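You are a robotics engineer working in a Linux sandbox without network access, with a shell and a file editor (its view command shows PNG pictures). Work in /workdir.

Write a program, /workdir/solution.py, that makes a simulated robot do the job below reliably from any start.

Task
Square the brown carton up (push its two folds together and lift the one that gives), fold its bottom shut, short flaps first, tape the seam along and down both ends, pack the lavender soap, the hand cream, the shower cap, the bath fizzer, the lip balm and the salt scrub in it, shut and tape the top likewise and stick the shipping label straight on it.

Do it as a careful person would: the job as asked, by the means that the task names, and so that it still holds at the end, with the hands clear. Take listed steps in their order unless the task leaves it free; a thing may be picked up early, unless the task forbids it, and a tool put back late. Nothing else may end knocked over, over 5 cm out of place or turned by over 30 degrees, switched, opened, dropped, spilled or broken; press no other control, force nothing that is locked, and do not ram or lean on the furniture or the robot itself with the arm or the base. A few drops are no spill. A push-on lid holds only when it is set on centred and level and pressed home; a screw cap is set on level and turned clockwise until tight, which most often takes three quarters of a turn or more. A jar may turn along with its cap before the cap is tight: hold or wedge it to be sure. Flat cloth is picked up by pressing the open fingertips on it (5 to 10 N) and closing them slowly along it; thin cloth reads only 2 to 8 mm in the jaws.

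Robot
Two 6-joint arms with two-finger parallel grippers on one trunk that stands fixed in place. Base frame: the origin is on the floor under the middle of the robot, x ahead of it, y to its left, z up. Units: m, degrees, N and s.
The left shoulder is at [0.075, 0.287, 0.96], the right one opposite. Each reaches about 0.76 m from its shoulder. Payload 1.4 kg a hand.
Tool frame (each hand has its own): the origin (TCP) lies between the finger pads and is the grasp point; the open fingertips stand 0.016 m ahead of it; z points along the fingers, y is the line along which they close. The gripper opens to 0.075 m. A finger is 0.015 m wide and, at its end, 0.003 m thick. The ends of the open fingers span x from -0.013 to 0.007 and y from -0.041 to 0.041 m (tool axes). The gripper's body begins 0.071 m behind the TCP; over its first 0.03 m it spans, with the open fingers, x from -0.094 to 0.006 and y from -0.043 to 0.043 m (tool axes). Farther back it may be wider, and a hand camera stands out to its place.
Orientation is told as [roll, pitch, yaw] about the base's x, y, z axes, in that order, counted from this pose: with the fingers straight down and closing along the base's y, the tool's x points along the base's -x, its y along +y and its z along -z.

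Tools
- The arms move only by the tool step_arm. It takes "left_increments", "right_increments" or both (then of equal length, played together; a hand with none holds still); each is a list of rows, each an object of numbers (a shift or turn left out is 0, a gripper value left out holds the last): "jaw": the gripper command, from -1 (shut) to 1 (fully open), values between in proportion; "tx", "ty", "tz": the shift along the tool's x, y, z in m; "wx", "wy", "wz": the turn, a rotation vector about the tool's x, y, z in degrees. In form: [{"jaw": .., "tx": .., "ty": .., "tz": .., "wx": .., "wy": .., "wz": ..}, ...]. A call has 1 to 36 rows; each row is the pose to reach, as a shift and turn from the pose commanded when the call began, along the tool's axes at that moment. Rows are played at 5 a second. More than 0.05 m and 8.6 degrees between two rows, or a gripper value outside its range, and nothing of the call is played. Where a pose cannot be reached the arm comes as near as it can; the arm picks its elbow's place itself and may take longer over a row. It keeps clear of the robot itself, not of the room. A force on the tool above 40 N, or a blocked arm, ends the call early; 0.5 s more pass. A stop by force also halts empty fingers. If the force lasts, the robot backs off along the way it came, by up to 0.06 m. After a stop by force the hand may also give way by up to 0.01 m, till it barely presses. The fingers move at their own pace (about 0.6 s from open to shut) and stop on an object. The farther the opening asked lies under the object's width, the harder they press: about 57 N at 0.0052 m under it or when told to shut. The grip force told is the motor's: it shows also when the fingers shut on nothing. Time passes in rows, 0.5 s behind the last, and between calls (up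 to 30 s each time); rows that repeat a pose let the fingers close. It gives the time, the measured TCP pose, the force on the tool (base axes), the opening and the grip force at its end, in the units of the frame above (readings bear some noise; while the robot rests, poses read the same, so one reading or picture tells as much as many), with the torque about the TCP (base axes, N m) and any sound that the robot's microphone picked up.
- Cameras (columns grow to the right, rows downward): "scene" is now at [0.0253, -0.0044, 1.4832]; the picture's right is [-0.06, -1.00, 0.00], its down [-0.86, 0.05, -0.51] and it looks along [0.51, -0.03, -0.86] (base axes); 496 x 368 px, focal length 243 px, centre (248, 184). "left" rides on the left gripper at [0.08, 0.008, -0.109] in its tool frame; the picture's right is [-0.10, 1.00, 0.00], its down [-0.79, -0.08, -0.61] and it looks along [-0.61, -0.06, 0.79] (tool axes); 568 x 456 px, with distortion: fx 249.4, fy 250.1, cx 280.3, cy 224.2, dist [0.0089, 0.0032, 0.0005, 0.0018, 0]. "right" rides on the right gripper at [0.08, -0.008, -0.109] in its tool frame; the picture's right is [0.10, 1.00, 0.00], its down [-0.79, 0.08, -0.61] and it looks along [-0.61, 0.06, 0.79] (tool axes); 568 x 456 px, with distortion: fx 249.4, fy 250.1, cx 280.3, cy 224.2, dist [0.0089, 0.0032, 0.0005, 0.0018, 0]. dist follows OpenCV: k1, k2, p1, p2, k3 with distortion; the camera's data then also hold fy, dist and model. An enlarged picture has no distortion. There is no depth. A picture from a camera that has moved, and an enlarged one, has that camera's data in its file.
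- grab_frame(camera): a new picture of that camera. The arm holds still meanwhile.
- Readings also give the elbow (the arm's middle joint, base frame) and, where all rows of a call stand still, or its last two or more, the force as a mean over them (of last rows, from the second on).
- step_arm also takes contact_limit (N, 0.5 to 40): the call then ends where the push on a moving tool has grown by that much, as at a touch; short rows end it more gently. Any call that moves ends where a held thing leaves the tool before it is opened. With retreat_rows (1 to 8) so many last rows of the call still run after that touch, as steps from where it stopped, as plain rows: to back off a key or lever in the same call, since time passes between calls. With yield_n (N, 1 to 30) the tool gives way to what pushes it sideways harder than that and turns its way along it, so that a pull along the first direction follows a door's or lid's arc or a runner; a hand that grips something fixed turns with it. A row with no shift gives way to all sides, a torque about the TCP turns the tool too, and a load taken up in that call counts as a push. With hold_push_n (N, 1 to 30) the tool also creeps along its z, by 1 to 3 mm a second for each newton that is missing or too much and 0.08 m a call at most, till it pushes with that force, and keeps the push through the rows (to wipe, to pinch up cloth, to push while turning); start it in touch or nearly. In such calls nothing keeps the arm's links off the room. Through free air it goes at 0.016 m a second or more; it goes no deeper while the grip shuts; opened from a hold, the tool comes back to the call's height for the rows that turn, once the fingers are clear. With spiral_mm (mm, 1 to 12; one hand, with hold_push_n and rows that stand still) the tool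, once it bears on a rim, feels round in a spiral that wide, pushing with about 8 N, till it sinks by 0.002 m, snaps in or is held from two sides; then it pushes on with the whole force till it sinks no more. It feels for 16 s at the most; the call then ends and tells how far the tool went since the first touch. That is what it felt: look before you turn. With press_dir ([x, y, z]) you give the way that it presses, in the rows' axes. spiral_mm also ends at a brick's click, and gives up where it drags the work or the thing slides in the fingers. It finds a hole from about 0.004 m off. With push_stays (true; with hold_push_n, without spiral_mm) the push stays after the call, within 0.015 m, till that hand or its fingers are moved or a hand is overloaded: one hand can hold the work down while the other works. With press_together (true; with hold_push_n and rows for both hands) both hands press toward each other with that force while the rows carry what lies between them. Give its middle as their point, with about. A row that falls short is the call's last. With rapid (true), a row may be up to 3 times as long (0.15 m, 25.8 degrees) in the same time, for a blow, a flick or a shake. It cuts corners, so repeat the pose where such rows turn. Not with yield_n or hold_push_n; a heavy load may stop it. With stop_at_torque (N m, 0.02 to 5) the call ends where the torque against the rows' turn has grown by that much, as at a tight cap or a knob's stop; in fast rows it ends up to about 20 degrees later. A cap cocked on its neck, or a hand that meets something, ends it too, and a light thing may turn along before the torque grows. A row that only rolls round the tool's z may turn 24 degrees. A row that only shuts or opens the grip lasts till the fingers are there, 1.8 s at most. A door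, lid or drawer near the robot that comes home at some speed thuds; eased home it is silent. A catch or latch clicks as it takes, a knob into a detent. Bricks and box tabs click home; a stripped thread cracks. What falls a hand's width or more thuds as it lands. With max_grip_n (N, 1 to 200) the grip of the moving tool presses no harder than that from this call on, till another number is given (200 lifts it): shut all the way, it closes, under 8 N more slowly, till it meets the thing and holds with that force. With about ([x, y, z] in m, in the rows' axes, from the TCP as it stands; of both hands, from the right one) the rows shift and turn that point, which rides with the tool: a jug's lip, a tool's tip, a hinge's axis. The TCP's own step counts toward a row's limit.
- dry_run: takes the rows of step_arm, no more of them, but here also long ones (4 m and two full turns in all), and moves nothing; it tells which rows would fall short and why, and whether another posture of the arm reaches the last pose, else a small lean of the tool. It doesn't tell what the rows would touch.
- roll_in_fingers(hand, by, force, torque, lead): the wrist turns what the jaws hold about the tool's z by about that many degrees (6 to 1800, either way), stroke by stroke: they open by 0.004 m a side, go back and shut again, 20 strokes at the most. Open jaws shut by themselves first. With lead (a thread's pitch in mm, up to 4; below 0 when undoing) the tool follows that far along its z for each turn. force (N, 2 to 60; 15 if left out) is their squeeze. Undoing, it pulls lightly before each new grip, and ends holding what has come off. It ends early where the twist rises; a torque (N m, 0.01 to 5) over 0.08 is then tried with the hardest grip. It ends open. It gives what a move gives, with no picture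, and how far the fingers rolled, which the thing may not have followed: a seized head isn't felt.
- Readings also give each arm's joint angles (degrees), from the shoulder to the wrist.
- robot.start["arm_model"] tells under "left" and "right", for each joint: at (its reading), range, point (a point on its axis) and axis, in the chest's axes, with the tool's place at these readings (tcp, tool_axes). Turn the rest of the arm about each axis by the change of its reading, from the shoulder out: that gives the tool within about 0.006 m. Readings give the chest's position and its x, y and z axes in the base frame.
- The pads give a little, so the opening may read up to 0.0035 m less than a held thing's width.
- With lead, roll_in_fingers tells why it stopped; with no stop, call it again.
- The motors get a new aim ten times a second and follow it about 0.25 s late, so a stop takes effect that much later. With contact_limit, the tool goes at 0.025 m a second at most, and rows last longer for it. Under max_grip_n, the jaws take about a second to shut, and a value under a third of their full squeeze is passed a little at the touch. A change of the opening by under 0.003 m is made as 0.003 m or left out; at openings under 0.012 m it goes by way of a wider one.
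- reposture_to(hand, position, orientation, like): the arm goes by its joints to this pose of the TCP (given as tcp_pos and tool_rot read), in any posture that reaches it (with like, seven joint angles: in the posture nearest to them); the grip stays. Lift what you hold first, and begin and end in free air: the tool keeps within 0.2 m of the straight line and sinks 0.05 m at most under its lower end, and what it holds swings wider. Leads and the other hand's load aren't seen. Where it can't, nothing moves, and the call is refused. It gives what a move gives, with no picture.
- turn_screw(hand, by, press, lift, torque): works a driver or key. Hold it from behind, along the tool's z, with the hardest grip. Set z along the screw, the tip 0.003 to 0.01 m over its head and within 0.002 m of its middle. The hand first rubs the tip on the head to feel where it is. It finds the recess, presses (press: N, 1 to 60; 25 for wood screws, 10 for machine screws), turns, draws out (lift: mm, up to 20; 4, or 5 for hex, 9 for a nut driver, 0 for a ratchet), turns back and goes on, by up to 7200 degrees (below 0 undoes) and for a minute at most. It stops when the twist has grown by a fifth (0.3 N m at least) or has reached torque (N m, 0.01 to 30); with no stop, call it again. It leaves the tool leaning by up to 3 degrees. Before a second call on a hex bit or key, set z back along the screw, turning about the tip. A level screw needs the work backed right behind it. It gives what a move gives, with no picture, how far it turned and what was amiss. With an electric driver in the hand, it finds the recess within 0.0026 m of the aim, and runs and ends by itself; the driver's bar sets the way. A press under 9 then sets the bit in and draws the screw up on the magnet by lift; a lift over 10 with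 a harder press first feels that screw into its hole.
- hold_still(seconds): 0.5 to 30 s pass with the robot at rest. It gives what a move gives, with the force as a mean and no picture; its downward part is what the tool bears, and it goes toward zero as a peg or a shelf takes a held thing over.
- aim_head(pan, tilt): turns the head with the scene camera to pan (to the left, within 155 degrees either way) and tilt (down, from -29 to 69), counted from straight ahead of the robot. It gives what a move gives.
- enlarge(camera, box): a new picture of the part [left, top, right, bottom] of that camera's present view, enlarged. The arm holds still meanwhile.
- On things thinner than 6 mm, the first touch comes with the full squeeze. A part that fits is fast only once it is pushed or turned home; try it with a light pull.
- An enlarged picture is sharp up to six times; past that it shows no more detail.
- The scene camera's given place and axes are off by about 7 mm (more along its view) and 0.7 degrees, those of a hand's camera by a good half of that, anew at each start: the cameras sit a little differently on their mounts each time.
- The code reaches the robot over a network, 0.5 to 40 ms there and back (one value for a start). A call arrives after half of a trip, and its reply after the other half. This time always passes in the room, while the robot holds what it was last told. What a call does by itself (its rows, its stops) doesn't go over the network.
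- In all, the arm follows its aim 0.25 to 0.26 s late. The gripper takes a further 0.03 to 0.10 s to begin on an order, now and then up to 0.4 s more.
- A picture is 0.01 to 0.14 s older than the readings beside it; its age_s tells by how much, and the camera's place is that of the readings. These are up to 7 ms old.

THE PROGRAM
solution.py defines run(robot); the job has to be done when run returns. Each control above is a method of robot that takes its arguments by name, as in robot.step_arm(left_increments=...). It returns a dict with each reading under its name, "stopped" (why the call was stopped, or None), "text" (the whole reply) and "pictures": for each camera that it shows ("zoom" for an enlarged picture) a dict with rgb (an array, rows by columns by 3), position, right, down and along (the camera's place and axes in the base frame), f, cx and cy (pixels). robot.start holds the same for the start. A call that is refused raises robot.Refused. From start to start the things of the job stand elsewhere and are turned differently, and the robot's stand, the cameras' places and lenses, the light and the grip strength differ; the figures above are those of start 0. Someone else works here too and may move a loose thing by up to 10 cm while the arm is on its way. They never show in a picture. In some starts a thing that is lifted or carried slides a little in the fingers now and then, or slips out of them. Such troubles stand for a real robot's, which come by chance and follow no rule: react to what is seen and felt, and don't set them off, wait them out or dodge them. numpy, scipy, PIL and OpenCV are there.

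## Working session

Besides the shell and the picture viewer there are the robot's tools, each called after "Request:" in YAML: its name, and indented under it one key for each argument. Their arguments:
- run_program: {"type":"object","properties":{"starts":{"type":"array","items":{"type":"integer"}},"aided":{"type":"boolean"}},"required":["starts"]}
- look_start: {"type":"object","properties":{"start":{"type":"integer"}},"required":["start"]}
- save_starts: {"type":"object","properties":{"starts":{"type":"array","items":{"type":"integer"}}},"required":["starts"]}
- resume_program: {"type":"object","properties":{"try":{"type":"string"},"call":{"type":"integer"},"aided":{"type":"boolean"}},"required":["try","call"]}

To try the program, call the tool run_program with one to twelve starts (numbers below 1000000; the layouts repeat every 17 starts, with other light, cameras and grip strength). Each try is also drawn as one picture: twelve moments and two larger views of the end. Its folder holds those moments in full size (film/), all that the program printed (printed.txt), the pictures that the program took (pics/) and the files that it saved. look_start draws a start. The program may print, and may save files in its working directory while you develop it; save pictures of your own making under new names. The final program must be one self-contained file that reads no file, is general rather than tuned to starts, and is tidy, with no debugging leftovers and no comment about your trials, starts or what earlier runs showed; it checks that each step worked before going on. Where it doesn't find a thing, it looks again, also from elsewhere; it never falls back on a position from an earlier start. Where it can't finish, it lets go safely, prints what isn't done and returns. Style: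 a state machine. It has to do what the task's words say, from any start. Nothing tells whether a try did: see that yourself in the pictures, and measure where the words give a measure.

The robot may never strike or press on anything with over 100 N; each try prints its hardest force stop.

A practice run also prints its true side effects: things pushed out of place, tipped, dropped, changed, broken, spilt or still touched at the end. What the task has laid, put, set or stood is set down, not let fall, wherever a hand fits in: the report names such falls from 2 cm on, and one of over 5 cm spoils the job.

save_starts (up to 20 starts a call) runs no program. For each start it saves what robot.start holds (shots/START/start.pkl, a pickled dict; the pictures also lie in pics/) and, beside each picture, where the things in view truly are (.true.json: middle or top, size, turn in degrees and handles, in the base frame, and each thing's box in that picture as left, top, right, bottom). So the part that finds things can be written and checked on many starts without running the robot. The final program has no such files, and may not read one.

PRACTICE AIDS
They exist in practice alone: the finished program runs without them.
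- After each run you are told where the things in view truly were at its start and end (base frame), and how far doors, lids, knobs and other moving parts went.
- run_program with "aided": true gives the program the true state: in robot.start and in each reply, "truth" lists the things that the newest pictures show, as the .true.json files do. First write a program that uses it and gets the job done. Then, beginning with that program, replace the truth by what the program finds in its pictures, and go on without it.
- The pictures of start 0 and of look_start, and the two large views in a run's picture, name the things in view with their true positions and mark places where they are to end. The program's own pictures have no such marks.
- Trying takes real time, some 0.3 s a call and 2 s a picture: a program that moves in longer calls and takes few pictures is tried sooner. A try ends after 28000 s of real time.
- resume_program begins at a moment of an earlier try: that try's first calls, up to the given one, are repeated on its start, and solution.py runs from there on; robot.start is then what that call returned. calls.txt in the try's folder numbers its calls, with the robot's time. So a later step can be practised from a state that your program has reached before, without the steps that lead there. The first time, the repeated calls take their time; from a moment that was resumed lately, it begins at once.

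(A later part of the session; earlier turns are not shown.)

```bash
cd /workdir; sed -n 455,680p runs/084_start31/log.txt | cut -c1-230
```

```text
[810] 24 l [59 20 98] e[ 1 -2  3] 1d F[-1  1 -3] w0 | r [ 85   7 186] e[-4 10  9] 5d F[ -1  -5 -17] w0
   choose leave left 2 room 21 clear -2 apart 24
[815] 52 l [ 60 301 243] e[ 1  1 -1] 1d F[0 0 1] w0 | r [ 87  26 152] e[-2  0 -3] 1d F[ 2 -1 -5] w0
      [816] snap 417 50 35 90 89 -2 87 61
[819] 86 l [ 60 301 243] e[ 1  1 -1] 1d F[0 1 1] w0 | r [ 93  45 120] e[ 4  3 17] 4d F[  5   3 -20] w0
      [820] snap 420 57 36 90 89 -2 89 81
      [824] see carton: 423 58 36 90 91 0 49 40 r0.63 n369 (174) (177) | true 420 57 36 90 88 -2 84 nan
== left_flap call 824 t 1076 cpu 128
   choose plan_edge left 367 room 28 clear 21 apart 60
      [826] see carton: 424 58 36 90 91 0 48 39 r0.64 n346 | true 420 57 36 90 88 -2 84 40
[831] 24 l [  4  13 185] e[-2 -4 10] 4d F[ -1  -1 -18] w0 | r [-325 -243  245] e[ 3 -1  1] 0d F[1 0 0] w0
[834] 52 l [  6 -15 156] e[-1 -2  4] 2d F[-1  2 -6] w0 | r [-325 -243  245] e[ 3 -1  1] 0d F[0 0 0] w0
      [835] snap 420 57 36 90 87 55 88 40
[838] 86 l [  7 -27 108] e[1 1 5] 0d F[  1  -2 -14] w0 | r [-325 -243  245] e[ 3 -1  1] 0d F[ 1 -1  1] w0
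      [839] snap 420 57 36 90 90 90 90 40
      [843] see carton: 421 57 36 90 87 -9 83 38 r0.56 n391 (156) (159) | true 420 57 36 90 87 46 87 40
TROUBLE left_flap the flap has sprung back
[843]  l [302 330 983] e[ 2  0 -1] 0d F[-1 -1 -1] w0 | r [ 303 -329  985] e[3 1 1] 0d F[0 1 0] w0
      [846] see label feeder: 634 348 -4 r0.82 n203 | true 636 352 -4
      [847] see carton: 423 57 36 90 89 48 86 40 r0.68 n312 | true 420 57 36 90 nan nan nan nan
      [848] see tray: 460 -232 40 r0.85 n157 
      [849] see leaflet: 816 56 13 r0.85 n240 
      [850] see tape gun: 510 499 -59 r0.83 n276 
== left_flap call 850 t 1108 cpu 135
   choose plan_edge left 367 room 28 clear 21 apart 60
      [852] see carton: 423 56 36 90 89 48 86 40 r0.69 n297 | true 420 57 36 90 87 46 87 40
[860] 24 l [ 17  34 135] e[ 11  17 -39] 11d F[ 2 -4 -2] w0 | r [-657 -358  246] e[2 0 2] 1d F[-1 -1  1] w0
[863] 52 l [  9  -6 138] e[  3   6 -14] 4d F[ 2 -3 -2] w0 | r [-657 -358  246] e[2 0 2] 1d F[-1 -1  1] w0
      [864] snap 436 23 20 90 87 55 88 40
[867] 86 l [  4 -24 110] e[-3  4  7] 2d F[-1 -8 -9] w0 | r [-657 -358  246] e[2 0 2] 1d F[ 0 -1  0] w0
      [868] snap 438 17 18 90 90 90 90 40
      [872] see carton: 441 18 19 90 90 77 86 37 r0.52 n309 (113) (115) | true 438 17 18 90 nan 48 88 40
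      [873] see carton: 440 15 18 90 87 50 83 40 r0.67 n624 (219) (325) (320) | true 438 17 18 90 nan 48 88 40
== tape call 873 t 1139 cpu 145
   choose shut_long right 31 room 33 clear 23 apart 33
   trace left 0.0 30/40 31/38 31/35 32/32 32/28 32/24 32/19
      [875] see carton: 440 16 18 90 87 50 83 40 r0.71 n200 | true 438 17 18 90 87 48 88 40
[880] shut l [-49  20 110] e[ 1 -1  1] 1d F[-2  2 -6] w0 | r [-237 -287  245] e[1 1 1] 1d F[0 0 0] w0
      [881] snap 439 16 18 90 90 90 90 40
[886] shut l [-49  20 109] e[ 1 -1  0] 1d F[-3  1 -6] w0 | r [ 55   3 109] e[ 2  2 -3] 1d F[ -1   2 -19] w65
      [887] snap 439 16 18 90 90 90 90 89
   choose back_off left 6 room 33 clear 18 apart 55
      [892] see carton: 442 15 17 90 90 90 90 90 r0.71 n227 | true 439 16 18 90 90 90 90 89
      [894] see tape gun: 508 500 -60 r0.82 n173 | true 509 502 -59
[901] gun l [443 550 747] e[-2 -2 -3] 1d F[2 2 0] w22
   slip [-4 -3] -3.9 rate [ 0.78 70.  ] roller [-4  0  8]
   choose bring_gun left 1 room 14 clear 36 apart 60
   slip [-3 -4] -6.6 rate [ 0.72 74.  ] roller [-5  0 18]
      [915] see tape gun: 505 498 -60 r0.82 n147 | true 506 501 -59
[918] gun l [443 550 751] e[1 0 1] 0d F[ 2  1 -2] w22
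   slip [ 0 -3] -4.1 rate [ 0.77 75.  ] roller [-3  0 13]
   choose bring_gun left 1 room 14 clear 36 apart 60
   slip [-1 -3] -5.2 rate [ 0.75 74.  ] roller [-3  0 15]
      [932] see tape gun: 502 499 -60 r0.82 n173 | true 503 502 -59
[935] gun l [440 550 750] e[0 0 0] 0d F[-3 -3 -2] w22
   slip [-2 -4] -4.1 rate [ 0.8 72. ] roller [-4  0 11]
   choose bring_gun left 1 room 14 clear 36 apart 60
   slip [-1 -4] -3.4 rate [ 0.76 73.  ] roller [-4  0 10]
[943] ('hover', (np.float64(-0.1435), 0.06130000000000001, 0)) l [-143    0   60] e[ 1  0 -2] 0d F[ 0 -1 -2] w22 | r [ 54   2 110] e[ 2  0 -3] 1d F[ -1  -1 -17] w65
   call 944 | heard: rip
[944] [-0.126  0.061  0.   ] l [-130    0   59] e[-4  0 -2] 1d F[ 6 -1 -1] w22 | r [ 54   2 110] e[ 2  0 -3] 1d F[ -2  -1 -17] w65
[945] [-0.126  0.061  0.   ] l [-130    0   59] e[-5  0 -2] 1d F[5 0 1] w22 | r [ 54   2 110] e[ 2  0 -3] 1d F[ -3  -1 -16] w65
[946] [-0.126  0.061  0.   ] l [-131   -1   60] e[-5 -1 -1] 0d F[3 2 2] w22 | r [ 54   2 110] e[ 2  0 -3] 1d F[ -2  -1 -15] w65
      [947] snap 439 16 18 90 90 90 nan 89
   call 948 | heard: rip
[948] [-0.126  0.073  0.   ] l [-131    0   73] e[0 0 0] 0d F[6 1 4] w22 | r [ 54   2 110] e[ 2  0 -3] 1d F[ -3   0 -16] w65
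[949] [-0.126  0.085  0.   ] l [-131   -1   84] e[ 0 -1 -1] 1d F[7 0 4] w22 | r [ 54   2 110] e[ 2  0 -3] 1d F[ -2  -1 -16] w65
   call 950 | heard: rip
[950] [-0.126  0.097  0.   ] l [-129   -1   99] e[ 2 -1  2] 1d F[3 1 3] w22 | r [ 54   2 110] e[ 2  0 -3] 1d F[ -1  -1 -18] w65
[951] ('hover', (-0.092, 0.1183, 0)) l [-95   0 119] e[2 0 1] 1d F[ 2 -1  0] w22 | r [ 54   2 110] e[ 2  0 -3] 1d F[ -3   0 -16] w65
   call 952 | heard: rip
[952] [-0.09   0.117  0.   ] l [-94  -4 120] e[ 2 -4  2] 1d F[ 1  0 -6] w22 | r [ 54   2 110] e[ 2  0 -3] 2d F[ -3  -2 -16] w65
[953] [-0.09   0.117  0.   ] l [-94  -3 121] e[ 1 -3  4] 1d F[-1  1 -3] w22 | r [ 54   2 110] e[ 2  0 -3] 2d F[ -3  -1 -17] w65
[954] [-0.09   0.117  0.   ] l [-94  -2 122] e[ 1 -2  4] 1d F[ 1  2 -6] w22 | r [ 54   2 110] e[ 2  0 -3] 2d F[ -4  -1 -16] w65
   call 955 | heard: rip
[955] [-0.076  0.118  0.   ] l [-87  -2 121] e[-6 -2 -2] 1d F[ 2 -1 -7] w22 | r [ 54   2 110] e[ 2  0 -3] 2d F[ -4  -2 -16] w65
      [956] snap 439 16 18 90 nan 90 90 90
   choose holding_pose right 2044 room 48 clear 18 apart 60
   call 962 | heard: rip
[962] [-0.062  0.118  0.   ] l [-64   1 120] e[ 3  1 -3] 1d F[  2   0 -11] w22 | r [ 12 -55 111] e[2 3 0] 1d F[  1   0 -23] w0
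[963] [-0.042  0.118  7.317] l [-39   2 119] e[ 8  2 -3] 2d F[ 1  0 -5] w22 | r [ 12 -55 111] e[2 3 0] 2d F[  0   1 -23] w0
   call 964 | heard: rip
[964] [-0.022  0.118 14.634] l [-31   1 118] e[-3  1 -4] 1d F[  3  -1 -11] w22 | r [ 12 -55 111] e[2 3 0] 2d F[  0   0 -23] w0
   call 965 | heard: rip
[965] [-0.002  0.118 21.951] l [ -7   1 118] e[ 1  1 -5] 0d F[  3  -1 -11] w22 | r [ 12 -55 111] e[2 3 0] 2d F[ -1  -1 -22] w0
   call 966 | heard: rip
[966] [ 0.018  0.118 29.268] l [ 15   2 118] e[ 3  2 -5] 1d F[ 3 -1 -8] w22 | r [ 12 -55 111] e[2 3 0] 2d F[  0   0 -23] w0
   call 967 | heard: rip
[967] [ 0.038  0.118 37.385] l [ 34   1 117] e[ 2  1 -6] 0d F[ 4 -1 -9] w22 | r [ 13 -55 111] e[3 3 0] 2d F[  0   0 -24] w0
[968] [ 0.058  0.118 45.59 ] l [ 51   1 117] e[-2  1 -5] 0d F[  5  -1 -10] w22 | r [ 13 -55 111] e[3 3 0] 2d F[  1   0 -22] w0
   call 969 | heard: rip
[969] [ 0.078  0.118 53.795] l [ 72   1 117] e[-1  1 -6] 1d F[ 6 -2 -9] w22 | r [ 12 -55 111] e[2 3 0] 2d F[  1  -1 -22] w0
   call 970 | heard: rip
[970] [ 0.098  0.118 62.   ] l [ 92   1 117] e[-1  1 -6] 0d F[ 6 -3 -9] w22 | r [ 12 -55 111] e[2 3 0] 2d F[  0   1 -23] w0
[971] [ 0.106  0.118 62.   ] l [104   0 115] e[ 3  0 -7] 1d F[ 7 -2 -4] w22 | r [ 13 -55 111] e[3 3 0] 2d F[  0   1 -23] w0
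   call 974 | stopped in row 1 (left hand): the force on the tool passed its limit at 40 N (the readings are from after the stop); the commanded pose is now the measured one
TROUBLE tape stopped in row 1 (left hand): the force on the tool passed its limit at 40 N (the readings are from after the stop); the commanded pose is now the measured one
[974]  l [572  36 837] e[0 0 0] 0d F[29 -2 -2] w22 | r [475 -26 861] e[ 6 11 10] 5d F[ 0  1 -4] w0
   choose back_off left 10 room 2 clear 4 apart 60
   call 976 | heard: snap
   choose back_off right 0 room 44 clear 24 apart 60
      [986] see label feeder: 634 349 -4 r0.82 n203 | true 636 352 -4
      [987] see carton: 437 16 18 90 37 -3 85 53 r0.54 n425 | true 436 15 18 90 nan nan nan nan
      [988] see carton: 437 16 18 90 37 -3 85 53 r0.53 n850 (320) (265) | true 436 15 18 90 nan nan nan nan
      [989] see tray: 460 -233 40 r0.83 n145 
      [990] see leaflet: 816 56 13 r0.85 n240 
      [991] see tape gun: 500 497 -60 r0.83 n276 
== tape call 991 t 1316 cpu 161
   choose shut_long right 31 room 34 clear 23 apart 33
   trace left 0.0 33/43 34/42 35/38 36/34 36/28 36/22 36/15
      [993] see carton: 437 15 18 90 37 -3 80 53 r0.50 n363 | true 436 15 18 90 90 90 90 90
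      [994] see carton: 437 15 18 90 37 -3 78 54 r0.51 n738 (256) (263) | true 436 15 18 90 90 90 90 90
[998] shut l [-48  18 113] e[ 2 -3  4] 1d F[-1  2 -6] w0 | r [-458 -508   97] e[  57   -7 -147] 18d F[0 0 0] w0
      [999] snap 436 15 18 90 90 90 90 90
[1007] shut l [-47  19 112] e[ 3 -2  4] 1d F[-1  2 -4] w0 | r [ 41   0 122] e[-13  -1  10] 3d F[ 10   3 -20] w65
      [1008] snap 436 15 18 90 90 90 90 90
   choose back_off left 6 room 32 clear 19 apart 51
      [1013] see carton: 448 22 18 90 90 90 84 90 r0.56 n225 | true 445 23 18 90 90 90 90 90
      [1015] see tape gun: 498 497 -60 r0.83 n174 | true 499 500 -59
[1018] gun l [436 550 747] e[ 0  1 -3] 0d F[-3 -2  0] w22
   slip [-3 -3] -2.9 rate [ 0.77 70.  ] roller [-3  0  7]
   choose bring_gun left 3 room 15 clear 39 apart 60
   slip [-3 -3] -3.1 rate [ 0.76 70.  ] roller [-3  0  7]
[1026] ('hover', (np.float64(-0.1435), 0.051300000000000005, 0)) l [-143    0   50] e[ 0  0 -1] 0d F[ 0 -1 -2] w22 | r [ 40   2 123] e[-2  3 10] 1d F[  7   3 -19] w66
[1027] [-0.126  0.051  0.   ] l [-125    1   49] e[ 0  1 -2] 0d F[4 0 0] w22 | r [ 45   3 123] e[ 3  5 11] 2d F[  4   1 -15] w66
   call 1028 | heard: rip
[1028] [-0.126  0.051  0.   ] l [-124    2   51] e[1 2 0] 0d F[ 6  1 -2] w22 | r [ 47   4 124] e[ 6  5 11] 2d F[  2   1 -12] w66
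[1029] [-0.126  0.051  0.   ] l [-124    1   50] e[ 2  1 -2] 0d F[ 6 -1 -2] w22 | r [ 47   4 124] e[ 6  5 11] 2d F[  2   0 -12] w66
      [1030] snap 451 27 18 90 90 90 90 90
   call 1031 | heard: snap, rip
[1031] [-0.126  0.062  0.   ] l [-124   -1   60] e[ 0 -1 -3] 0d F[5 0 3] w22 | r [ 48   4 124] e[ 6  6 11] 2d F[  2   1 -13] w66
[1032] [-0.126  0.074  0.   ] l [-124   -2   75] e[-1 -2  1] 1d F[7 0 4] w22 | r [ 48   4 124] e[ 6  6 11] 2d F[  1   2 -12] w66
[1033] [-0.126  0.085  0.   ] l [-124   -1   86] e[ 0 -1  1] 1d F[5 0 4] w22 | r [ 48   4 124] e[ 6  6 11] 2d F[  2   0 -12] w66
   call 1034 | heard: rip
[1034] [-0.126  0.097  0.   ] l [-122   -2   98] e[ 2 -2  1] 1d F[3 1 3] w22 | r [ 48   4 124] e[ 6  6 11] 2d F[  1   1 -14] w66
   call 1035 | heard: rip
[1035] ('hover', (-0.092, 0.1183, 0)) l [-88  -1 119] e[ 2 -1  1] 1d F[ 3 -3 -2] w22 | r [ 48   4 124] e[ 6  6 11] 2d F[  2   1 -14] w66
[1036] [-0.09   0.117  0.   ] l [-87  -3 121] e[ 2 -3  3] 1d F[ 1  0 -5] w22 | r [ 48   4 124] e[ 6  6 11] 2d F[  1   0 -13] w66
[1037] [-0.09   0.117  0.   ] l [-87  -4 121] e[ 2 -4  4] 1d F[ 0  1 -7] w22 | r [ 48   4 124] e[ 6  6 11] 2d F[  0   1 -12] w66
[1038] [-0.09   0.117  0.   ] l [-87   0 121] e[1 0 4] 0d F[ 1  1 -4] w22 | r [ 48   4 124] e[ 6  6 11] 2d F[  1   0 -13] w66
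[1039] ('hover', array([-0.09  ,  0.1253,  0.    ])) l [-88 -10 128] e[ 0  0 -1] 0d F[ 1 -2 -1] w22 | r [ 48   4 124] e[ 6  6 11] 2d F[  1   2 -12] w66
[1040] [-0.09   0.117  0.   ] l [-87 -11 119] e[ 1 -1 -2] 0d F[ 0  0 -5] w22 | r [ 48   4 124] e[ 6  6 11] 2d F[  1   1 -12] w66
[1041] [-0.09   0.117  0.   ] l [-88 -12 121] e[ 1 -2  0] 0d F[ 0  0 -4] w22 | r [ 48   5 124] e[ 6  6 11] 2d F[  2   2 -14] w66
[1042] [-0.09   0.117  0.   ] l [-88 -12 121] e[ 1 -2  0] 1d F[ 0  1 -7] w22 | r [ 48   4 124] e[ 6  6 11] 2d F[  2   1 -13] w66
[1043] ('hover', array([-0.09  ,  0.1253,  0.    ])) l [-87   8 127] e[ 1 -2 -2] 0d F[-1  0  0] w22 | r [ 48   5 124] e[ 6  6 11] 2d F[  2   0 -13] w66
[1044] [-0.09   0.117  0.   ] l [-89  10 120] e[ 0  0 -1] 0d F[ 1  0 -5] w22 | r [ 48   5 124] e[ 6  6 11] 2d F[  2   0 -13] w66
[1045] [-0.09   0.117  0.   ] l [-88   9 120] e[ 0 -1 -1] 0d F[ 2 -1 -6] w22 | r [ 48   5 124] e[ 6  6 11] 2d F[  1   1 -13] w66
[1046] [-0.09   0.117  0.   ] l [-88   9 120] e[ 0 -1 -1] 0d F[ 2  0 -7] w22 | r [ 48   5 124] e[ 6  6 11] 2d F[  0   1 -13] w66
[1047] ('hover', array([-0.09  ,  0.1253,  0.    ])) l [-89   0 126] e[ 0  0 -2] 0d F[ 1 -2  0] w22 | r [ 48   5 124] e[ 6  6 11] 2d F[  2   2 -14] w66
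[1048] [-0.09   0.117  0.   ] l [-90   0 120] e[-1  0 -1] 0d F[ 0 -1 -6] w22 | r [ 48   5 124] e[ 6  6 11] 2d F[  2   1 -13] w66
[1049] [-0.09   0.117  0.   ] l [-89  -1 120] e[ 0 -1  0] 0d F[ 1 -2 -5] w22 | r [ 48   5 124] e[ 6  6 11] 2d F[  2   1 -13] w66
[1050] [-0.09   0.117  0.   ] l [-87  -1 120] e[ 1 -1  0] 0d F[ 1 -2 -7] w22 | r [ 48   5 124] e[ 6  6 11] 2d F[  1   1 -12] w66
   call 1051 | heard: rip
[1051] [-0.076  0.118  0.   ] l [-78  -3 121] e[-3 -3  0] 1d F[ 1  0 -7] w22 | r [ 48   5 124] e[ 6  6 11] 2d F[  2   1 -12] w66
      [1052] snap 452 27 17 90 nan 90 90 90
   choose holding_pose right 2044 room 46 clear 18 apart 60
   call 1058 | heard: rip
[1058] [-0.062  0.118  0.   ] l [-57   0 121] e[ 4  0 -1] 1d F[ 2 -1 -9] w22 | r [  8 -51 120] e[-2  7  9] 4d F[  0  -2 -20] w0
[1059] [-0.042  0.118  7.317] l [-35   2 120] e[ 6  2 -2] 1d F[ 2 -1 -8] w22 | r [  8 -51 120] e[-2  7  9] 4d F[  0   0 -19] w0
   call 1060 | heard: rip
[1060] [-0.022  0.118 14.634] l [-23   2 120] e[-2  2 -2] 1d F[ 3 -1 -8] w22 | r [  8 -51 120] e[-2  7  9] 4d F[ -1   0 -20] w0
   call 1061 | heard: rip
[1061] [-0.002  0.118 21.951] l [ -1   1 118] e[-1  1 -3] 0d F[  1   0 -13] w22 | r [  8 -51 120] e[-2  7  9] 4d F[  0   0 -20] w0
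   call 1062 | heard: rip
[1062] [ 0.018  0.118 29.268] l [ 21   0 118] e[ 2  0 -4] 0d F[ 2  0 -7] w22 | r [  8 -51 120] e[-2  7  9] 4d F[  1  -1 -20] w0
   call 1063 | heard: rip
[1063] [ 0.038  0.118 37.385] l [ 36   0 118] e[-3  0 -4] 0d F[ 5 -1 -8] w22 | r [  8 -51 120] e[-2  7  9] 4d F[ -1   0 -20] w0
   call 1064 | heard: rip
[1064] [ 0.058  0.118 45.59 ] l [ 56  -1 117] e[-4 -1 -4] 1d F[  5   0 -10] w22 | r [  8 -51 120] e[-2  7  9] 4d F[  0   0 -21] w0
   call 1065 | heard: rip
[1065] [ 0.078  0.118 53.795] l [ 79   1 117] e[ 0  1 -4] 0d F[  2   0 -11] w22 | r [  8 -51 120] e[-2  7  9] 4d F[ -1   1 -20] w0
[1066] [ 0.098  0.118 62.   ] l [ 95   1 118] e[-4  1 -4] 2d F[ 5 -2 -9] w22 | r [  8 -51 120] e[-2  7  9] 4d F[  0   0 -20] w0
   call 1067 | heard: rip
[1067] [ 0.106  0.118 62.   ] l [111  -1 127] e[ 3 -1  6] 1d F[ 6 -1 -6] w22 | r [  8 -51 120] e[-2  7  9] 4d F[  0   0 -21] w0
   call 1068 | heard: rip
   call 1069 | heard: rip / stopped in row 1 (left hand): the force on the tool passed its limit at 40 N (the readings are from after the stop); the commanded pose is now the measured one
TROUBLE tape stopped in row 1 (left hand): the force on the tool passed its limit at 40 N (the readings are from after the stop); the commanded pose is now the measured one
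[1069]  l [529  55 857] e[0 0 0] 0d F[-5  0 -2] w22 | r [474 -18 869] e[-1 13 19] 6d F[ 0 -1 -4] w0
   choose back_off left 6 room 5 clear 5 apart 60
   call 1071 | heard: snap
   choose back_off right 0 room 42 clear 32 apart 60
      [1081] see label feeder: 634 348 -4 r0.82 n203 | true 636 352 -4
      [1082] see carton: 454 27 17 90 89 -3 85 15 r0.45 n463 | true 452 27 17 90 nan nan nan nan
      [1083] see carton: 453 28 18 90 38 -2 78 14 r0.46 n966 (269) (304) | true 452 27 17 90 nan nan nan nan
      [1084] see tray: 458 -236 40 r0.83 n152 
      [1085] see leaflet: 816 56 13 r0.85 n240 
      [1086] see tape gun: 495 496 -60 r0.83 n276 
== tape call 1086 t 1453 cpu 175
   choose shut_long right 30 room 34 clear 21 apart 36
   trace left 0.0 36/22 38/26 41/26 42/26 43/26 44/21 44/15
      [1088] see carton: 453 27 18 90 38 -2 78 14 r0.43 n298 | true 452 27 17 90 90 90 90 90
      [1089] see carton: 453 27 18 90 38 -2 78 14 r0.45 n596 (178) (179) | true 452 27 17 90 90 90 90 90
[1093] shut l [-48  18 110] e[ 2 -3  2] 1d F[-1  2 -5] w0 | r [-415 -495  -10] e[ 120   12 -254] 33d F[ 0  0 -1] w0
      [1094] snap 452 27 17 90 90 90 90 90
[1102] shut l [-49  18 110] e[ 1 -3  2] 1d F[-1  1 -6] w0 | r [ 57  13 177] e[ 3 12 64] 7d F[4 2 0] w66
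      [1103] snap 452 27 17 90 90 90 90 90
   choose back_off left 5 room 43 clear 20 apart 60
      [1108] see carton: 455 26 17 90 90 90 80 90 r0.56 n245 | true 452 27 17 90 90 90 90 90
      [1110] see tape gun: 492 497 -60 r0.82 n174 | true 493 500 -60
[1113] gun l [431 550 750] e[0 0 0] 0d F[-1 -1 -4] w22
   slip [-1 -4] -3.1 rate [ 0.78 72.  ] roller [-4  0  9]
   choose bring_gun left 3 room 13 clear 40 apart 60
   slip [-2 -4] -6.5 rate [ 0.71 76.  ] roller [-4  0 19]
      [1127] see tape gun: 490 495 -61 r0.81 n147 | true 490 497 -60
[1134] gun l [427 549 750] e[-2  1  0] 0d F[ 1  1 -1] w22
   slip [-3 -3] -4.1 rate [ 0.78 70.  ] roller [-3  0 10]
   choose bring_gun left 3 room 13 clear 40 apart 60
   slip [-5 -4] -6.9 rate [ 0.76 72.  ] roller [-5  0 17]
      [1148] see tape gun: 488 494 -61 r0.81 n149 | true 488 497 -60
[1151] gun l [427 548 750] e[0 0 0] 0d F[ 3  2 -1] w22
   slip [-2 -3] -4.5 rate [ 0.78 72.  ] roller [-4  0 12]
   choose bring_gun left 3 room 13 clear 40 apart 60
   call 1154 | heard: thud / stopped in row 22 (left hand): the held thing left the tool; the commanded pose is now the measured one
TROUBLE tape something has slipped from the left hand
[1154]  l [ 441  256 1090] e[0 0 0] 0d F[1 1 0] w0 | r [504  58 901] e[ 0 13 48] 5d F[0 0 0] w66
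      [1158] see label feeder: 634 349 -4 r0.82 n203 | true 636 352 -4
      [1159] see carton: 449 36 23 90 38 92 79 88 r0.38 n316 | true 453 25 17 90 nan nan nan nan
      [1160] see carton: 455 24 17 90 38 39 78 15 r0.49 n810 (134) (272) | true 453 25 17 90 nan nan nan nan
      [1161] see tray: 461 -233 40 r0.84 n149 
      [1162] see leaflet: 816 56 13 r0.85 n240 
      [1163] see tape gun: 501 185 17 r0.89 n272 (201) (76) 
      [1164] see tape gun: 501 184 17 r0.87 n275 
```

```bash
cd /workdir; cat src/h_bench.py src/f_fit.py
```

```text
# --------------------------------------------------- the things on the table

class Thing:
    """Something on the table: its shape, its measures x as last seen or as expected, and other guesses at the two.

    While it is lost, it is sought in a range (a middle and a reach, each of x, y and heading) with at least so many looks."""
    spread, sure, lost, looks = (), 0.7, True, 1

    def __init__(self, name, shapes, x, reach):
        self.name, self.shapes, self.shape, self.x, self.range, self.before = name, shapes, shapes[0], V(*x), (V(*x), reach), []

    @property
    def frame(self):
        return self.shape.frames(self.x[None])[0, 0]

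    def blocks(self):
        return self.shape.blocks(self.x)

    def guesses(self):
        return [(self.shape, self.x)] + self.before

    def search(self, views, reach, others, tries):
        return self.shape.search(views, self.x, reach, self.spread, others, tries)

    def fall(self, point):
        """Notes that it has fallen from a point, and may lie on any side."""
        self.x, self.lost = np.r_[point[:2], self.x[2:]], True
        self.range, self.before = (self.x.copy(), (0.2, 0.2, 180)), [(shape, self.x) for shape in self.shapes if shape is not self.shape]


class Gun(Thing):
    def blocks(self):
        return super().blocks() + [block(self.frame, (-0.165, -0.012, -GUN_HALF), (0.012, 0.045, GUN_HALF))]

    def search(self, views, reach, others, tries):
        """Where it may point any way, its roll is sought first."""
        if reach[2] < 180:
            return super().search(views, reach, others, tries)
        x = TAPE_ROLL.search(views, self.x, (*reach[:2], 0), (), others, 2 * tries)
        return self.shape.search(views, x, (0.013, 0.013, 180), (), others, tries)


class Carton(Thing):
    sure = 0.55

    def __init__(self):
        super().__init__('carton', CARTON, (0.4, 0.15, 0, 2, *[0] * 8), (0.18, 0.22, 38))
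        self.taped = set()      # the ways in which it stands with tape on top

    way = property(lambda self: CARTON.index(self.shape))
    frame = property(lambda self: flat(*self.x[:3]))
    angle = property(lambda self: self.x[3])
    flaps = property(lambda self: self.x[4:8])
    rim = property(lambda self: RIM if self.way == UPRIGHT else WALL + FLAP)

    @property
    def spread(self):
        if self.way == LYING:
            return (1, *[1] * 8) if self.angle < 8 else (6, *[3] * 8)
        if self.way in self.taped:
            return (2 * (self.way == STANDING), *[0] * 4, *[2 * (self.way == STANDING)] * 4)
        return {STANDING: (4, *[7] * 4, *[2] * 4), SIDEWAYS: (0, *[0] * 4, *[3] * 4), UPRIGHT: (0, *[7] * 4, *[0] * 4)}[self.way]

    def expect(self, way=None, frame=None, angle=None, flaps=None):
        """Notes what a step should have made of the carton; what it was till then stays a guess."""
        self.before, self.x = self.guesses(), self.x.copy()
        if way is not None:
            if way == UPRIGHT and self.way != UPRIGHT:
                self.x[3:] = SHUT_BELOW
            self.shape = CARTON[way]
        if frame is not None:
            self.x[:3] = spot_of(frame)
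        if angle is not None:
            self.x[3] = angle
        for which, deg in (flaps or {}).items():
            self.x[4 + which] = deg

    def search(self, views, reach, others, tries):
        """The walls first; then each upper flap is tried at all angles. One whose way an arm hides stays as it is expected."""
        if self.way not in {STANDING, UPRIGHT} - self.taped:
            return super().search(views, reach, others, tries)
        spread = V(*self.spread)
        for k in range(4):
            edge = np.linspace(-Y, Y, 7) * HALF[1 - k % 2] + FLAP * Z
            way = np.concatenate([at(flap_frame(self.frame, self.rim, k, deg), edge) for deg in (0, 45, 90)])
            spread[1 + k] *= max(view.shows(way).mean() for view in views) > 0.9
        x = self.shape.search(views, self.x, reach, spread, others, tries)
        for k in [4 + which for which in (RIGHT, LEFT, NEAR, FAR) if spread[1 + which]]:
            rows = np.tile(x, (36, 1))
            rows[1:, k] = np.arange(-9, 96, 3)
            x = max(rows, key=lambda y: self.shape.rate(views, y, others)[0] - min(abs(y[k] - self.x[k]) / 8, 4))
        return self.shape.refine(views, x, np.r_[0.002, 0.002, 1, spread / 4], others, 0.002)

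    def squared(self, wall):
        """Its frame once it has been pushed square while one long wall is held."""
        return self.frame @ pose(HALF[1] * (1 if wall == LEFT else -1) * V(cos(self.angle), sin(self.angle) - 1, 0))


class Good(Thing):
    """One of the things to pack. Each of its lies is its size along x, y, z and the number of ways in which it then fits a grip across y.

    A slot is x, y, z in the carton, where it is held ahead of its middle by a tool with a pitch. It bears a squeeze (N)."""

    def __init__(self, name, paint, size, ways, squeeze, ahead, pitch, *slots):
        self.squeeze, self.ahead, self.pitch, self.slots = squeeze, ahead, pitch, V(*slots)
        self.handy = {pitch + more: (more / 35) ** 2 for more in range(-16, 33, 8)}     # pitches to take it with, and their costs
        self.awkward = {other: 0.9 - other / 200 for other in range(-36, pitch - 16, 6)}
        self.fallen, self.laid, (long, wide, high) = False, False, size
        self.lies = [(V(*size), ways), (V(long, high, wide), 2), (V(wide, high, long), 2)][:2 + (wide < long < 0.08)]
        solids = [Solid(-s / 2, s / 2, step=0.004) for s, _ in self.lies]
        if ways > 4:
            solids = [Solid(-V(*size) / 2, V(*size) / 2, True, 0.004, pose(R=spin(0, deg))) for deg in (0, 90)]
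        shapes = [Shape([solid], long / 2 + 0.005, paint, partial(propped, TRAY_FLOOR + s[2] / 2)) for solid, (s, _) in zip(solids, self.lies)]
        super().__init__(name, shapes, (0.4, -0.3, 0, 0, 0, 0), (0.22, 0.22, 180))

    size = property(lambda self: self.lies[self.shapes.index(self.shape)][0])
    ways = property(lambda self: self.lies[self.shapes.index(self.shape)][1])
    spread = property(lambda self: self.fallen * V(0.007, 9, 9 * (self.ways > 2 or self.lies[0][1] <= 4)))
    looks = property(lambda self: 1 + self.fallen)
    pitches = property(lambda self: self.handy if self.laid else self.handy | self.awkward)
    corners = property(lambda self: np.array([[x, y, z] for x in (-1, 1) for y in (-1, 1) for z in (-1, 1)]) * self.size / 2)

    def search(self, views, reach, others, tries):
        return super().search(views, (*reach[:2], min(reach[2], 180 / self.ways * (self.ways <= 4))), others, tries)

    def fall(self, point):
        self.x[3:], self.fallen, self.laid = 0, True, False
        super().fall(point)

    def lay(self, x):
        """Notes that it is to lie level at x, where a handy grip has room."""
        self.x, self.fallen, self.laid = np.r_[x, 0, 0, 0], False, True


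# The camera has room in the carton only while the fingers are in its far half; at the near end it stays outside, over the flap.
GOODS = [('lavender soap', (270, 0.17), (0.075, 0.048, 0.028), 2, 32, 0.022, 10, (-0.004, -0.028, 0)),
         ('hand cream', (345, 0.15), (0.1, 0.032, 0.03), 2, 21, 0.008, 18, (0.025, 0.034, 0)),
         ('shower cap', (220, 0.22), (0.06, 0.045, 0.026), 2, 21, -0.012, 38, (0.072, -0.028, 0)),
         ('bath fizzer', (18, 0.6), (0.042, 0.042, 0.036), 4, 32, 0, -5, (-0.075, -0.03, 0)),
         ('lip balm', (118, 0.12), (0.04, 0.04, 0.02), 24, 32, 0, 5, (0.008, -0.026, 0.028), (0.008, 0.03, 0.03)),
         ('salt scrub', (177, 0.2), (0.048, 0.048, 0.036), 24, 32, 0, -5, (-0.068, 0.028, 0))]


class Bench(Arms):
    """The arms and eyes with what these have found. The list of things leaves out what is held or packed."""

    def __init__(self, robot):
        super().__init__(robot)
        self.eyes, self.things, self.edge = Eyes(self), [], None
        self.heap = 0.036       # how high the things in the carton may reach
        self.carton, self.goods = Carton(), [Good(*good) for good in GOODS]
        self.gun = Gun('tape gun', [GUN, GUN_OVER], (0.45, 0.5, 0), (0.2, 0.25, 35))
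        self.feeder = Thing('label feeder', [FEEDER], (0.57, 0.3, 0), (0.2, 0.25, 35))
        self.tray = Thing('tray', [TRAY], (0.43, -0.3, 0), (0.18, 0.18, 90))
        self.leaflet = Thing('leaflet', [LEAFLET], (0.76, 0.05, 0), (0.18, 0.2, 20))

    def boxes(self, *but):
        return [b for thing in self.things if thing not in but for b in thing.blocks()]

    def inside_table(self, P):
        """How far points lie within the part of the table that is known to be there."""
        return np.min([P[..., 0] - self.edge[0], self.edge[1] - P[..., 1], P[..., 1] - self.edge[2]], 0)

    def survey(self):
        """Finds all that has not been found yet."""
        for thing in (self.gun, self.feeder, self.carton, self.tray, self.leaflet, *sorted(self.goods, key=lambda good: -good.size.prod())):
            if thing not in self.things:
                if thing in self.goods:
                    thing.range[0][:2] = self.tray.x[:2]
                self.find(thing)
        view, across = self.eyes.head(V(0.3, 0, TABLE), 1), np.linspace(-0.3, 0.4, 60)
        nearest, rightmost, _ = np.min([thing.shape.points(thing.x[None])[0][0].min(0) for thing in self.things], 0)
        xs = np.arange(0.15, max(nearest, 0.15) + 0.01, 0.002)
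        lines = np.stack(np.broadcast_arrays(xs[:, None], across, TABLE), -1)
        seen = view.match(lines, Y, 0.005).mean(1) > 0.5
        self.edge = V(xs[seen].max() if seen.any() else nearest, self.gun.x[1] + 0.075, rightmost)
        log('   edge', self.edge, nearest)  # dev

    def close_up(self, thing, margin=0.035):
        return self.eyes.head(thing.shape.middle(thing.x), thing.shape.size + margin)

    def fit(self, thing, views, reach, tries=1, earlier=()):
        """Sets a thing's measures by the best of its guesses; gives their agreement with the views, or None if too little shows."""
        others = [(t.shape, t.x) for t in self.things if t not in (thing, self.tray, self.leaflet) and not t.lost]
        kept, fits = thing.guesses()[0], [(*shape.rate(views, x, others), shape, x) for shape, x in earlier]
        for thing.shape, thing.x in thing.guesses():
            x = thing.search(views, reach, others, tries)
            fits.append((*thing.shape.rate(views, x, others), thing.shape, x))
        _, mean, count, *best = max(fits, key=lambda fit: fit[0])
        self.report(thing, fits, views)  # dev
        if count < 0.1 * thing.shape.count + 10:
            thing.shape, thing.x = kept
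            return None
        thing.shape, thing.x = best if mean > 0.6 * thing.sure else kept
        return mean

    def look(self, thing, hand=None, hidden=False):
        """Measures a thing anew, with the head or a hand's camera: near where it should be, and if need be farther off."""
        views = [self.eyes.hand(hand) if hand else self.close_up(thing)]
        guess, mean = (thing.shape, thing.x), self.fit(thing, views, (0.013, 0.013, 6))
        if mean is None and hidden:
            return
        if mean is None or mean < thing.sure:
            near, (thing.shape, thing.x) = (thing.shape, thing.x), guess
            views.append(self.close_up(thing, 0.12))
            if (self.fit(thing, views, (0.11, 0.11, 90 if thing in self.goods else 25), 4, [near]) or 0) < 0.6 * thing.sure:
                raise Trouble(f'the {thing.name} is not seen where it should be')
        thing.before = []

    def confirm(self, thing, hand=None, slack=0.008):
        """Looks whether a thing is still where the arm has gone for it; gives the little that it is off."""
        before = thing.frame
        self.look(thing, hand, hidden=hand is None)
        if np.any(gap(before, thing.frame) > (slack, 700 * slack)):
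            raise Trouble(f'the {thing.name} has moved')
        return thing.frame @ inv(before)

    def still_there(self, thing):
        """Like confirm, where the arms hide so much that the earlier measures are the better ones."""
        x = thing.x
        self.confirm(thing, slack=0.015)
        thing.x = x

    def find(self, thing):
        """Seeks a thing all over its range, first with the head, then with the hands' cameras from elsewhere."""
        (x, reach), views, guesses = thing.range, [], thing.guesses()
        middle, near = V(*x[:2], TABLE), 'left' if x[1] > -0.1 else 'right'
        for k, h in enumerate((None, near, near, OTHER[near])):
            if h:
                bearing = heading(middle - SHOULDER[h]) if k == 1 else -90 * SIDE[h]
                views.append(self.look_from(h, middle, V(cos(bearing), sin(bearing), -2)))
                self.travel(h, PARK[h], ON_TABLE)
            else:
                views.append(self.eyes.head(middle, reach[0] + thing.shape.size))
            (thing.shape, thing.x), *thing.before = [(shape, np.r_[x[:3], y[3:]]) for shape, y in guesses]
            self.fit(thing, views[::-1], reach, 8)
            thing.before = []
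            if (self.fit(thing, views[1:] + [self.close_up(thing)], (0.025, 0.025, 8), 3) or 0) > thing.sure - 0.1 - 0.05 * min(k, 2) and len(views) >= thing.looks:
                self.things += [thing] * (thing not in self.things)
                thing.lost = False
                return
        (thing.shape, thing.x), *thing.before = guesses
        raise Trouble(f'the {thing.name} is not to be found')

    def look_from(self, h, point, sight, distance=0.36):
        """A picture of a point from a hand's camera that looks at it, over the fingers, as nearly along the sight as it can."""
        spot = at(self.eyes.mount[h], distance * V(0, -sin(18), cos(18)))
        options = [[pose(point - R @ spot, R)] for R in POSTURES]
        cost = 2 - 2 * POSTURES @ unit(spot - self.eyes.mount[h][:3, 3]) @ unit(sight)
        best = choose(self, h, options, [ON_TABLE + self.carton.blocks()], other=self.body(OTHER[h]), cost=cost, hand=hand_balls(self.width(h)))
        self.travel(h, options[best][0], ON_TABLE)
        return self.eyes.hand(h)

    def take(self, h, thing, load, home):
        """Notes that a hand holds a thing, and with which pose of the tool it can be set down."""
        self.things = [other for other in self.things if other is not thing]
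        self.load[h], load.thing, load.width, load.home = load, thing, self.width(h), home

    def lose(self, h):
        thing, point = self.load[h].thing, at(self.tcp(h), self.load[h].middle)
        super().lose(h)
        if thing:
            thing.fall(point)
            self.things.append(thing)

    def in_carton(self, good):
        """Whether a good is seen in the carton, or has fallen at its opening and is nowhere to be seen round it."""
        return np.all(np.abs(at(inv(self.carton.frame), good.frame[:3, 3])[:2]) < HALF + 0.03 * good.lost)

    def stow(self, good, height):
        """Notes that a good is in the carton and may reach to a height over its floor."""
        self.things = [thing for thing in self.things if thing is not good]
        self.goods.remove(good)
        self.heap = np.clip(height, self.heap, 0.08)

    def put_back(self, h):
        """Sets down what a hand holds."""
        T, thing = self.load[h].home, self.load[h].thing
        self.travel(h, shifted(T, 0.06 * Z))
        self.follow({h: [shifted(T, up * Z) for up in (0.022, 0.008)]}, v=0.05)
        self.load[h], self.bias[h] = EMPTY, np.zeros(6)
        self.move({h: T}, v=0.03, rest=1)
        self.things.append(thing)
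        self.grip(h, self.width(h) + 0.025)
        self.move({h: shifted(T, 0.07 * Z)}, v=0.08)

    def let_go(self, h):
        """Frees a hand: it sets down what it holds, opens and backs off."""
        if self.load[h].mass and self.load[h].home is None:
            self.touch(h, -0.2 * Z, 6, 0.007)
            self.lose(h)
        self.relax(h)
        if self.load[h] is EMPTY and self.last[h + '_finger_force'] > 3 and self.width(h) > 0.0015:
            self.grip(h, self.width(h) + 0.015)
        for margin in (0.03, 0.005):
            P, r = self.body(h)
            if clearance(P[None], r, self.boxes())[0] < margin:
                self.back_off(h)
        if self.load[h].thing:
            self.put_back(h)

    def back_off(self, h):
        """Draws a hand back and up, the way that is most open."""
        T, hand = self.aim[h], np.r_[hand_balls(self.width(h)), self.load[h].balls]
        ways = [unit(up * Z - T[:3, 2] + 0.7 * side) for up in (0, 0.7, 2, 6) for side in (0 * X, -X, X, -Y, Y)]
        options = [[shifted(T, d * way) for d in (0.02, 0.06)] for way in ways]
        self.move({h: options[choose(self, h, options, [self.carton.blocks()], other=self.body(OTHER[h]), hand=hand)]}, v=0.06)

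    def park(self, h):
        self.travel(h, PARK[h])

    def review(self, thing):
        if not thing.lost:
            with suppress(Trouble):
                return self.look(thing)
            if thing in self.goods:
                thing.fall(thing.x)
        self.find(thing)

    def stand_back(self, *hands):
        for h in hands:
            self.travel(h, ASIDE[h])


class Solid:
    """A box or an upright cylinder between two corners: points on its edges, the edges' directions, and its faces."""

    def __init__(self, lo, hi, round=False, step=0.009, frame=np.eye(4)):
        middle, half, self.box = (V(*lo) + V(*hi)) / 2, (V(*hi) - V(*lo)) / 2, (frame, lo, hi)
        if round:
            a = np.linspace(0, 360, int(6.3 * half[0] / step) + 6, endpoint=False)
            out = np.c_[cos(a), sin(a), 0 * a]
            P, D = np.r_[out + Z, out - Z], np.tile(np.cross(Z, out), (2, 1))
            N = np.r_[out, [Z, -Z]]
        else:
            counts = np.rint(2 * half / step).astype(int)
            rows = [(np.roll([(2 * i + 1) / n - 1, a, b], k), np.eye(3)[k]) for k, n in enumerate(counts) for i in range(n) for a in (-1, 1) for b in (-1, 1)]
            (P, D), N = np.array(rows).transpose(1, 0, 2), np.r_[np.eye(3), -np.eye(3)]
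        self.points, self.along, self.normals = at(frame, middle + P * half), D @ frame[:3, :3].T, N @ frame[:3, :3].T
        self.offsets = self.normals @ at(frame, middle) + np.linalg.norm(N * half, axis=1) - 0.0006

    def above(self, z):
        """Leaves out the edges up to a height."""
        self.points, self.along = (a[self.points[:, 2] > z] for a in (self.points, self.along))
        return self

    def hides(self, eye, P):
        """Which points lie in or behind it."""
        gap_to_face, rate = self.offsets - self.normals @ eye, (P - eye) @ self.normals.T + 1e-12
        enter = np.where(rate < 0, gap_to_face / rate, 0).max(1)
        return enter < np.minimum(np.where(rate > 0, gap_to_face / rate, 1).min(1), 1)


class Plate(Solid):
    """A level sheet with a convex outline, given anticlockwise."""

    def __init__(self, outline, low, high):
        A = np.c_[outline, np.full(len(outline), low)]
        B = np.roll(A, -1, 0)
        runs = [np.linspace(a, b, 2 + int(np.linalg.norm(b - a) / 0.005))[1:-1] for a, b in zip(A, B)]
        along, self.box = np.array([unit(d) for d in B - A]), (np.eye(4), A.min(0), (*A.max(0)[:2], high))
        self.points, self.along = np.concatenate(runs), np.repeat(along, [len(run) for run in runs], 0)
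        self.normals = np.r_[np.cross(along, Z), [Z, -Z]]
        self.offsets = np.r_[(self.normals[:-2] * A).sum(1), high, -low] - 0.0006


SHELF = Solid((-0.08, -0.425, 0.85), (0.157, 0.425, 0.895))     # the plate that the arms stand on


class Shape:
    """A thing made of solids. Its measures begin with x, y and heading; frames(x) places the solids for rows x of them,
    unless they stand together in the frame that lies at base from there.

    Its size is about its radius; the paint, if it has a telling one, is a hue and the least saturation."""

    def __init__(self, solids, size, paint=None, frames=None, base=np.eye(4)):
        self.solids, self.size, self.paint = solids, size, paint
        self.frames = frames or (lambda x: np.repeat((flat(*x.T[:3], TABLE + x[:, 3:].sum(1)) @ base)[:, None], len(solids), 1))
        self.count = sum(len(s.points) for s in solids)

    def points(self, x, keep=None):
        parts = np.split(np.ones(self.count, bool) if keep is None else keep, np.cumsum([len(s.points) for s in self.solids])[:-1])
        frames = self.frames(x).transpose(1, 0, 3, 2)
        return (np.concatenate([s.points[k] @ F[:, :3, :3] + F[:, 3:, :3] for s, k, F in zip(self.solids, parts, frames)], 1),
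                np.concatenate([s.along[k] @ F[:, :3, :3] for s, k, F in zip(self.solids, parts, frames)], 1))

    def middle(self, x):
        return self.points(x[None])[0][0].mean(0)

    def blocks(self, x):
        return [block(F @ s.box[0], *s.box[1:]) for s, F in zip(self.solids, self.frames(x[None])[0])]

    def hides(self, x, eye, P):
        return np.any([s.hides(at(inv(F), eye), at(inv(F), P)) for s, F in zip(self.solids, self.frames(x[None])[0])], 0)

    def visible(self, view, x, others=()):
        """The points that show past the arms and the other things; with None for these, all that face the camera."""
        P = self.points(x[None])[0][0]
        keep = ~np.any([shape.hides(y, view.eye, P) for shape, y in [(self, x), *(others or ())]], 0)
        if others is not None:
            keep[keep] = view.shows(P[keep]) & ~SHELF.hides(view.eye, P[keep])
        return keep

    def agreement(self, view, rows, keep, blur):
        P, along = self.points(rows, keep)
        edges = view.match(P, along, blur).mean(1)
        if self.paint is None:
            return edges
        return 0.75 * edges + 0.5 * np.minimum(view.tinted(P + 0.15 * (P.mean(1, keepdims=True) - P), self.paint, blur).mean(1), 0.5)

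    def scores(self, views, rows, x, blur, others=(), most=400):
        """For rows of measures near x: the sum of the agreement of the points that show; and how many these are."""
        total, count = np.zeros(len(rows)), 0
        for view in views:
            keep = self.visible(view, x, others)
            shown = keep.sum()
            if shown:
                keep[np.random.default_rng(0).permutation(np.flatnonzero(keep))[most:]] = False
                total += shown * np.concatenate([self.agreement(view, rows[k:k + 500], keep, blur) for k in range(0, len(rows), 500)])
            count += shown
        return total, count

    def rate(self, views, x, others=()):
        """How much speaks for the measures x, their mean agreement with the pictures, and the number of points that show."""
        total, count = self.scores(views, x[None], x, 0.0012, others, self.count)
        return total[0] - 0.15 * count, total[0] / max(count, 1), count

    def refine(self, views, x, spread, others=(), blur=0.006):
        """Draws measures round x again and again, each time closer about the best ones."""
        rng, centre, width = np.random.default_rng(0), x, spread
        for blur in np.geomspace(blur, 0.001, 9):
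            rows = x + width * rng.normal(size=(60 + 25 * np.count_nonzero(spread), len(x)))
            total, count = self.scores(views, rows, x, blur, others, 300)
            total -= 0.15 * (((rows - centre) / (spread + 1e-9)) ** 2).sum(1)
            best = rows[np.argsort(-total)[:len(rows) // 12]]
            x, width = best.mean(0), 0.7 * best.std(0) + 0.35 * width
        return x

    def search(self, views, x, reach, spread=(), others=(), tries=4):
        """The best fit within the reach (x, y, heading) of x; the spread is that of its further measures."""
        step = 0.012 * min(1, self.size / 0.06) * V(1, 1, 70 / self.size)
        xs, ys, turns = (np.arange(-int(r / s), int(r / s) + 1) * s for r, s in zip(reach, step))
        moves, middle = np.stack(np.meshgrid(xs, ys, 0), -1).reshape(-1, 3), self.middle(x)
        if self.paint and len(moves) > 200:
            moves = moves[np.argsort(-sum(view.tinted(middle + moves, self.paint, self.size / 2) for view in views))[:200]]
        groups, wide = [], max(reach[:2]) > 0.05
        for group in np.array_split(turns, 1 + int(reach[2] / 15)):
            rows = x + np.pad((moves[:, None] + group[:, None] * Z).reshape(-1, 3), ((0, 0), (0, len(x) - 3)))
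            total, count = self.scores(views, rows, np.r_[x[:2], x[2] + group.mean(), x[3:]], step[0] / 2, None if wide else others, 130)
            groups.append((rows, total / max(count, 1)))
        (rows, total), found = map(np.concatenate, zip(*groups)), []
        for _ in range(min(tries, len(rows))):
            best = rows[total.argmax()]
            total[np.all(np.abs(rows - best)[:, :3] < 1.6 * step, 1)] = -np.inf
            found.append(self.refine(views, best, np.r_[0.6 * step * (V(*reach) > 0), spread, np.zeros(len(x))][:len(x)], others, step[0] / 2))
        return max(found, key=lambda y: self.rate(views, y, others)[0])
```

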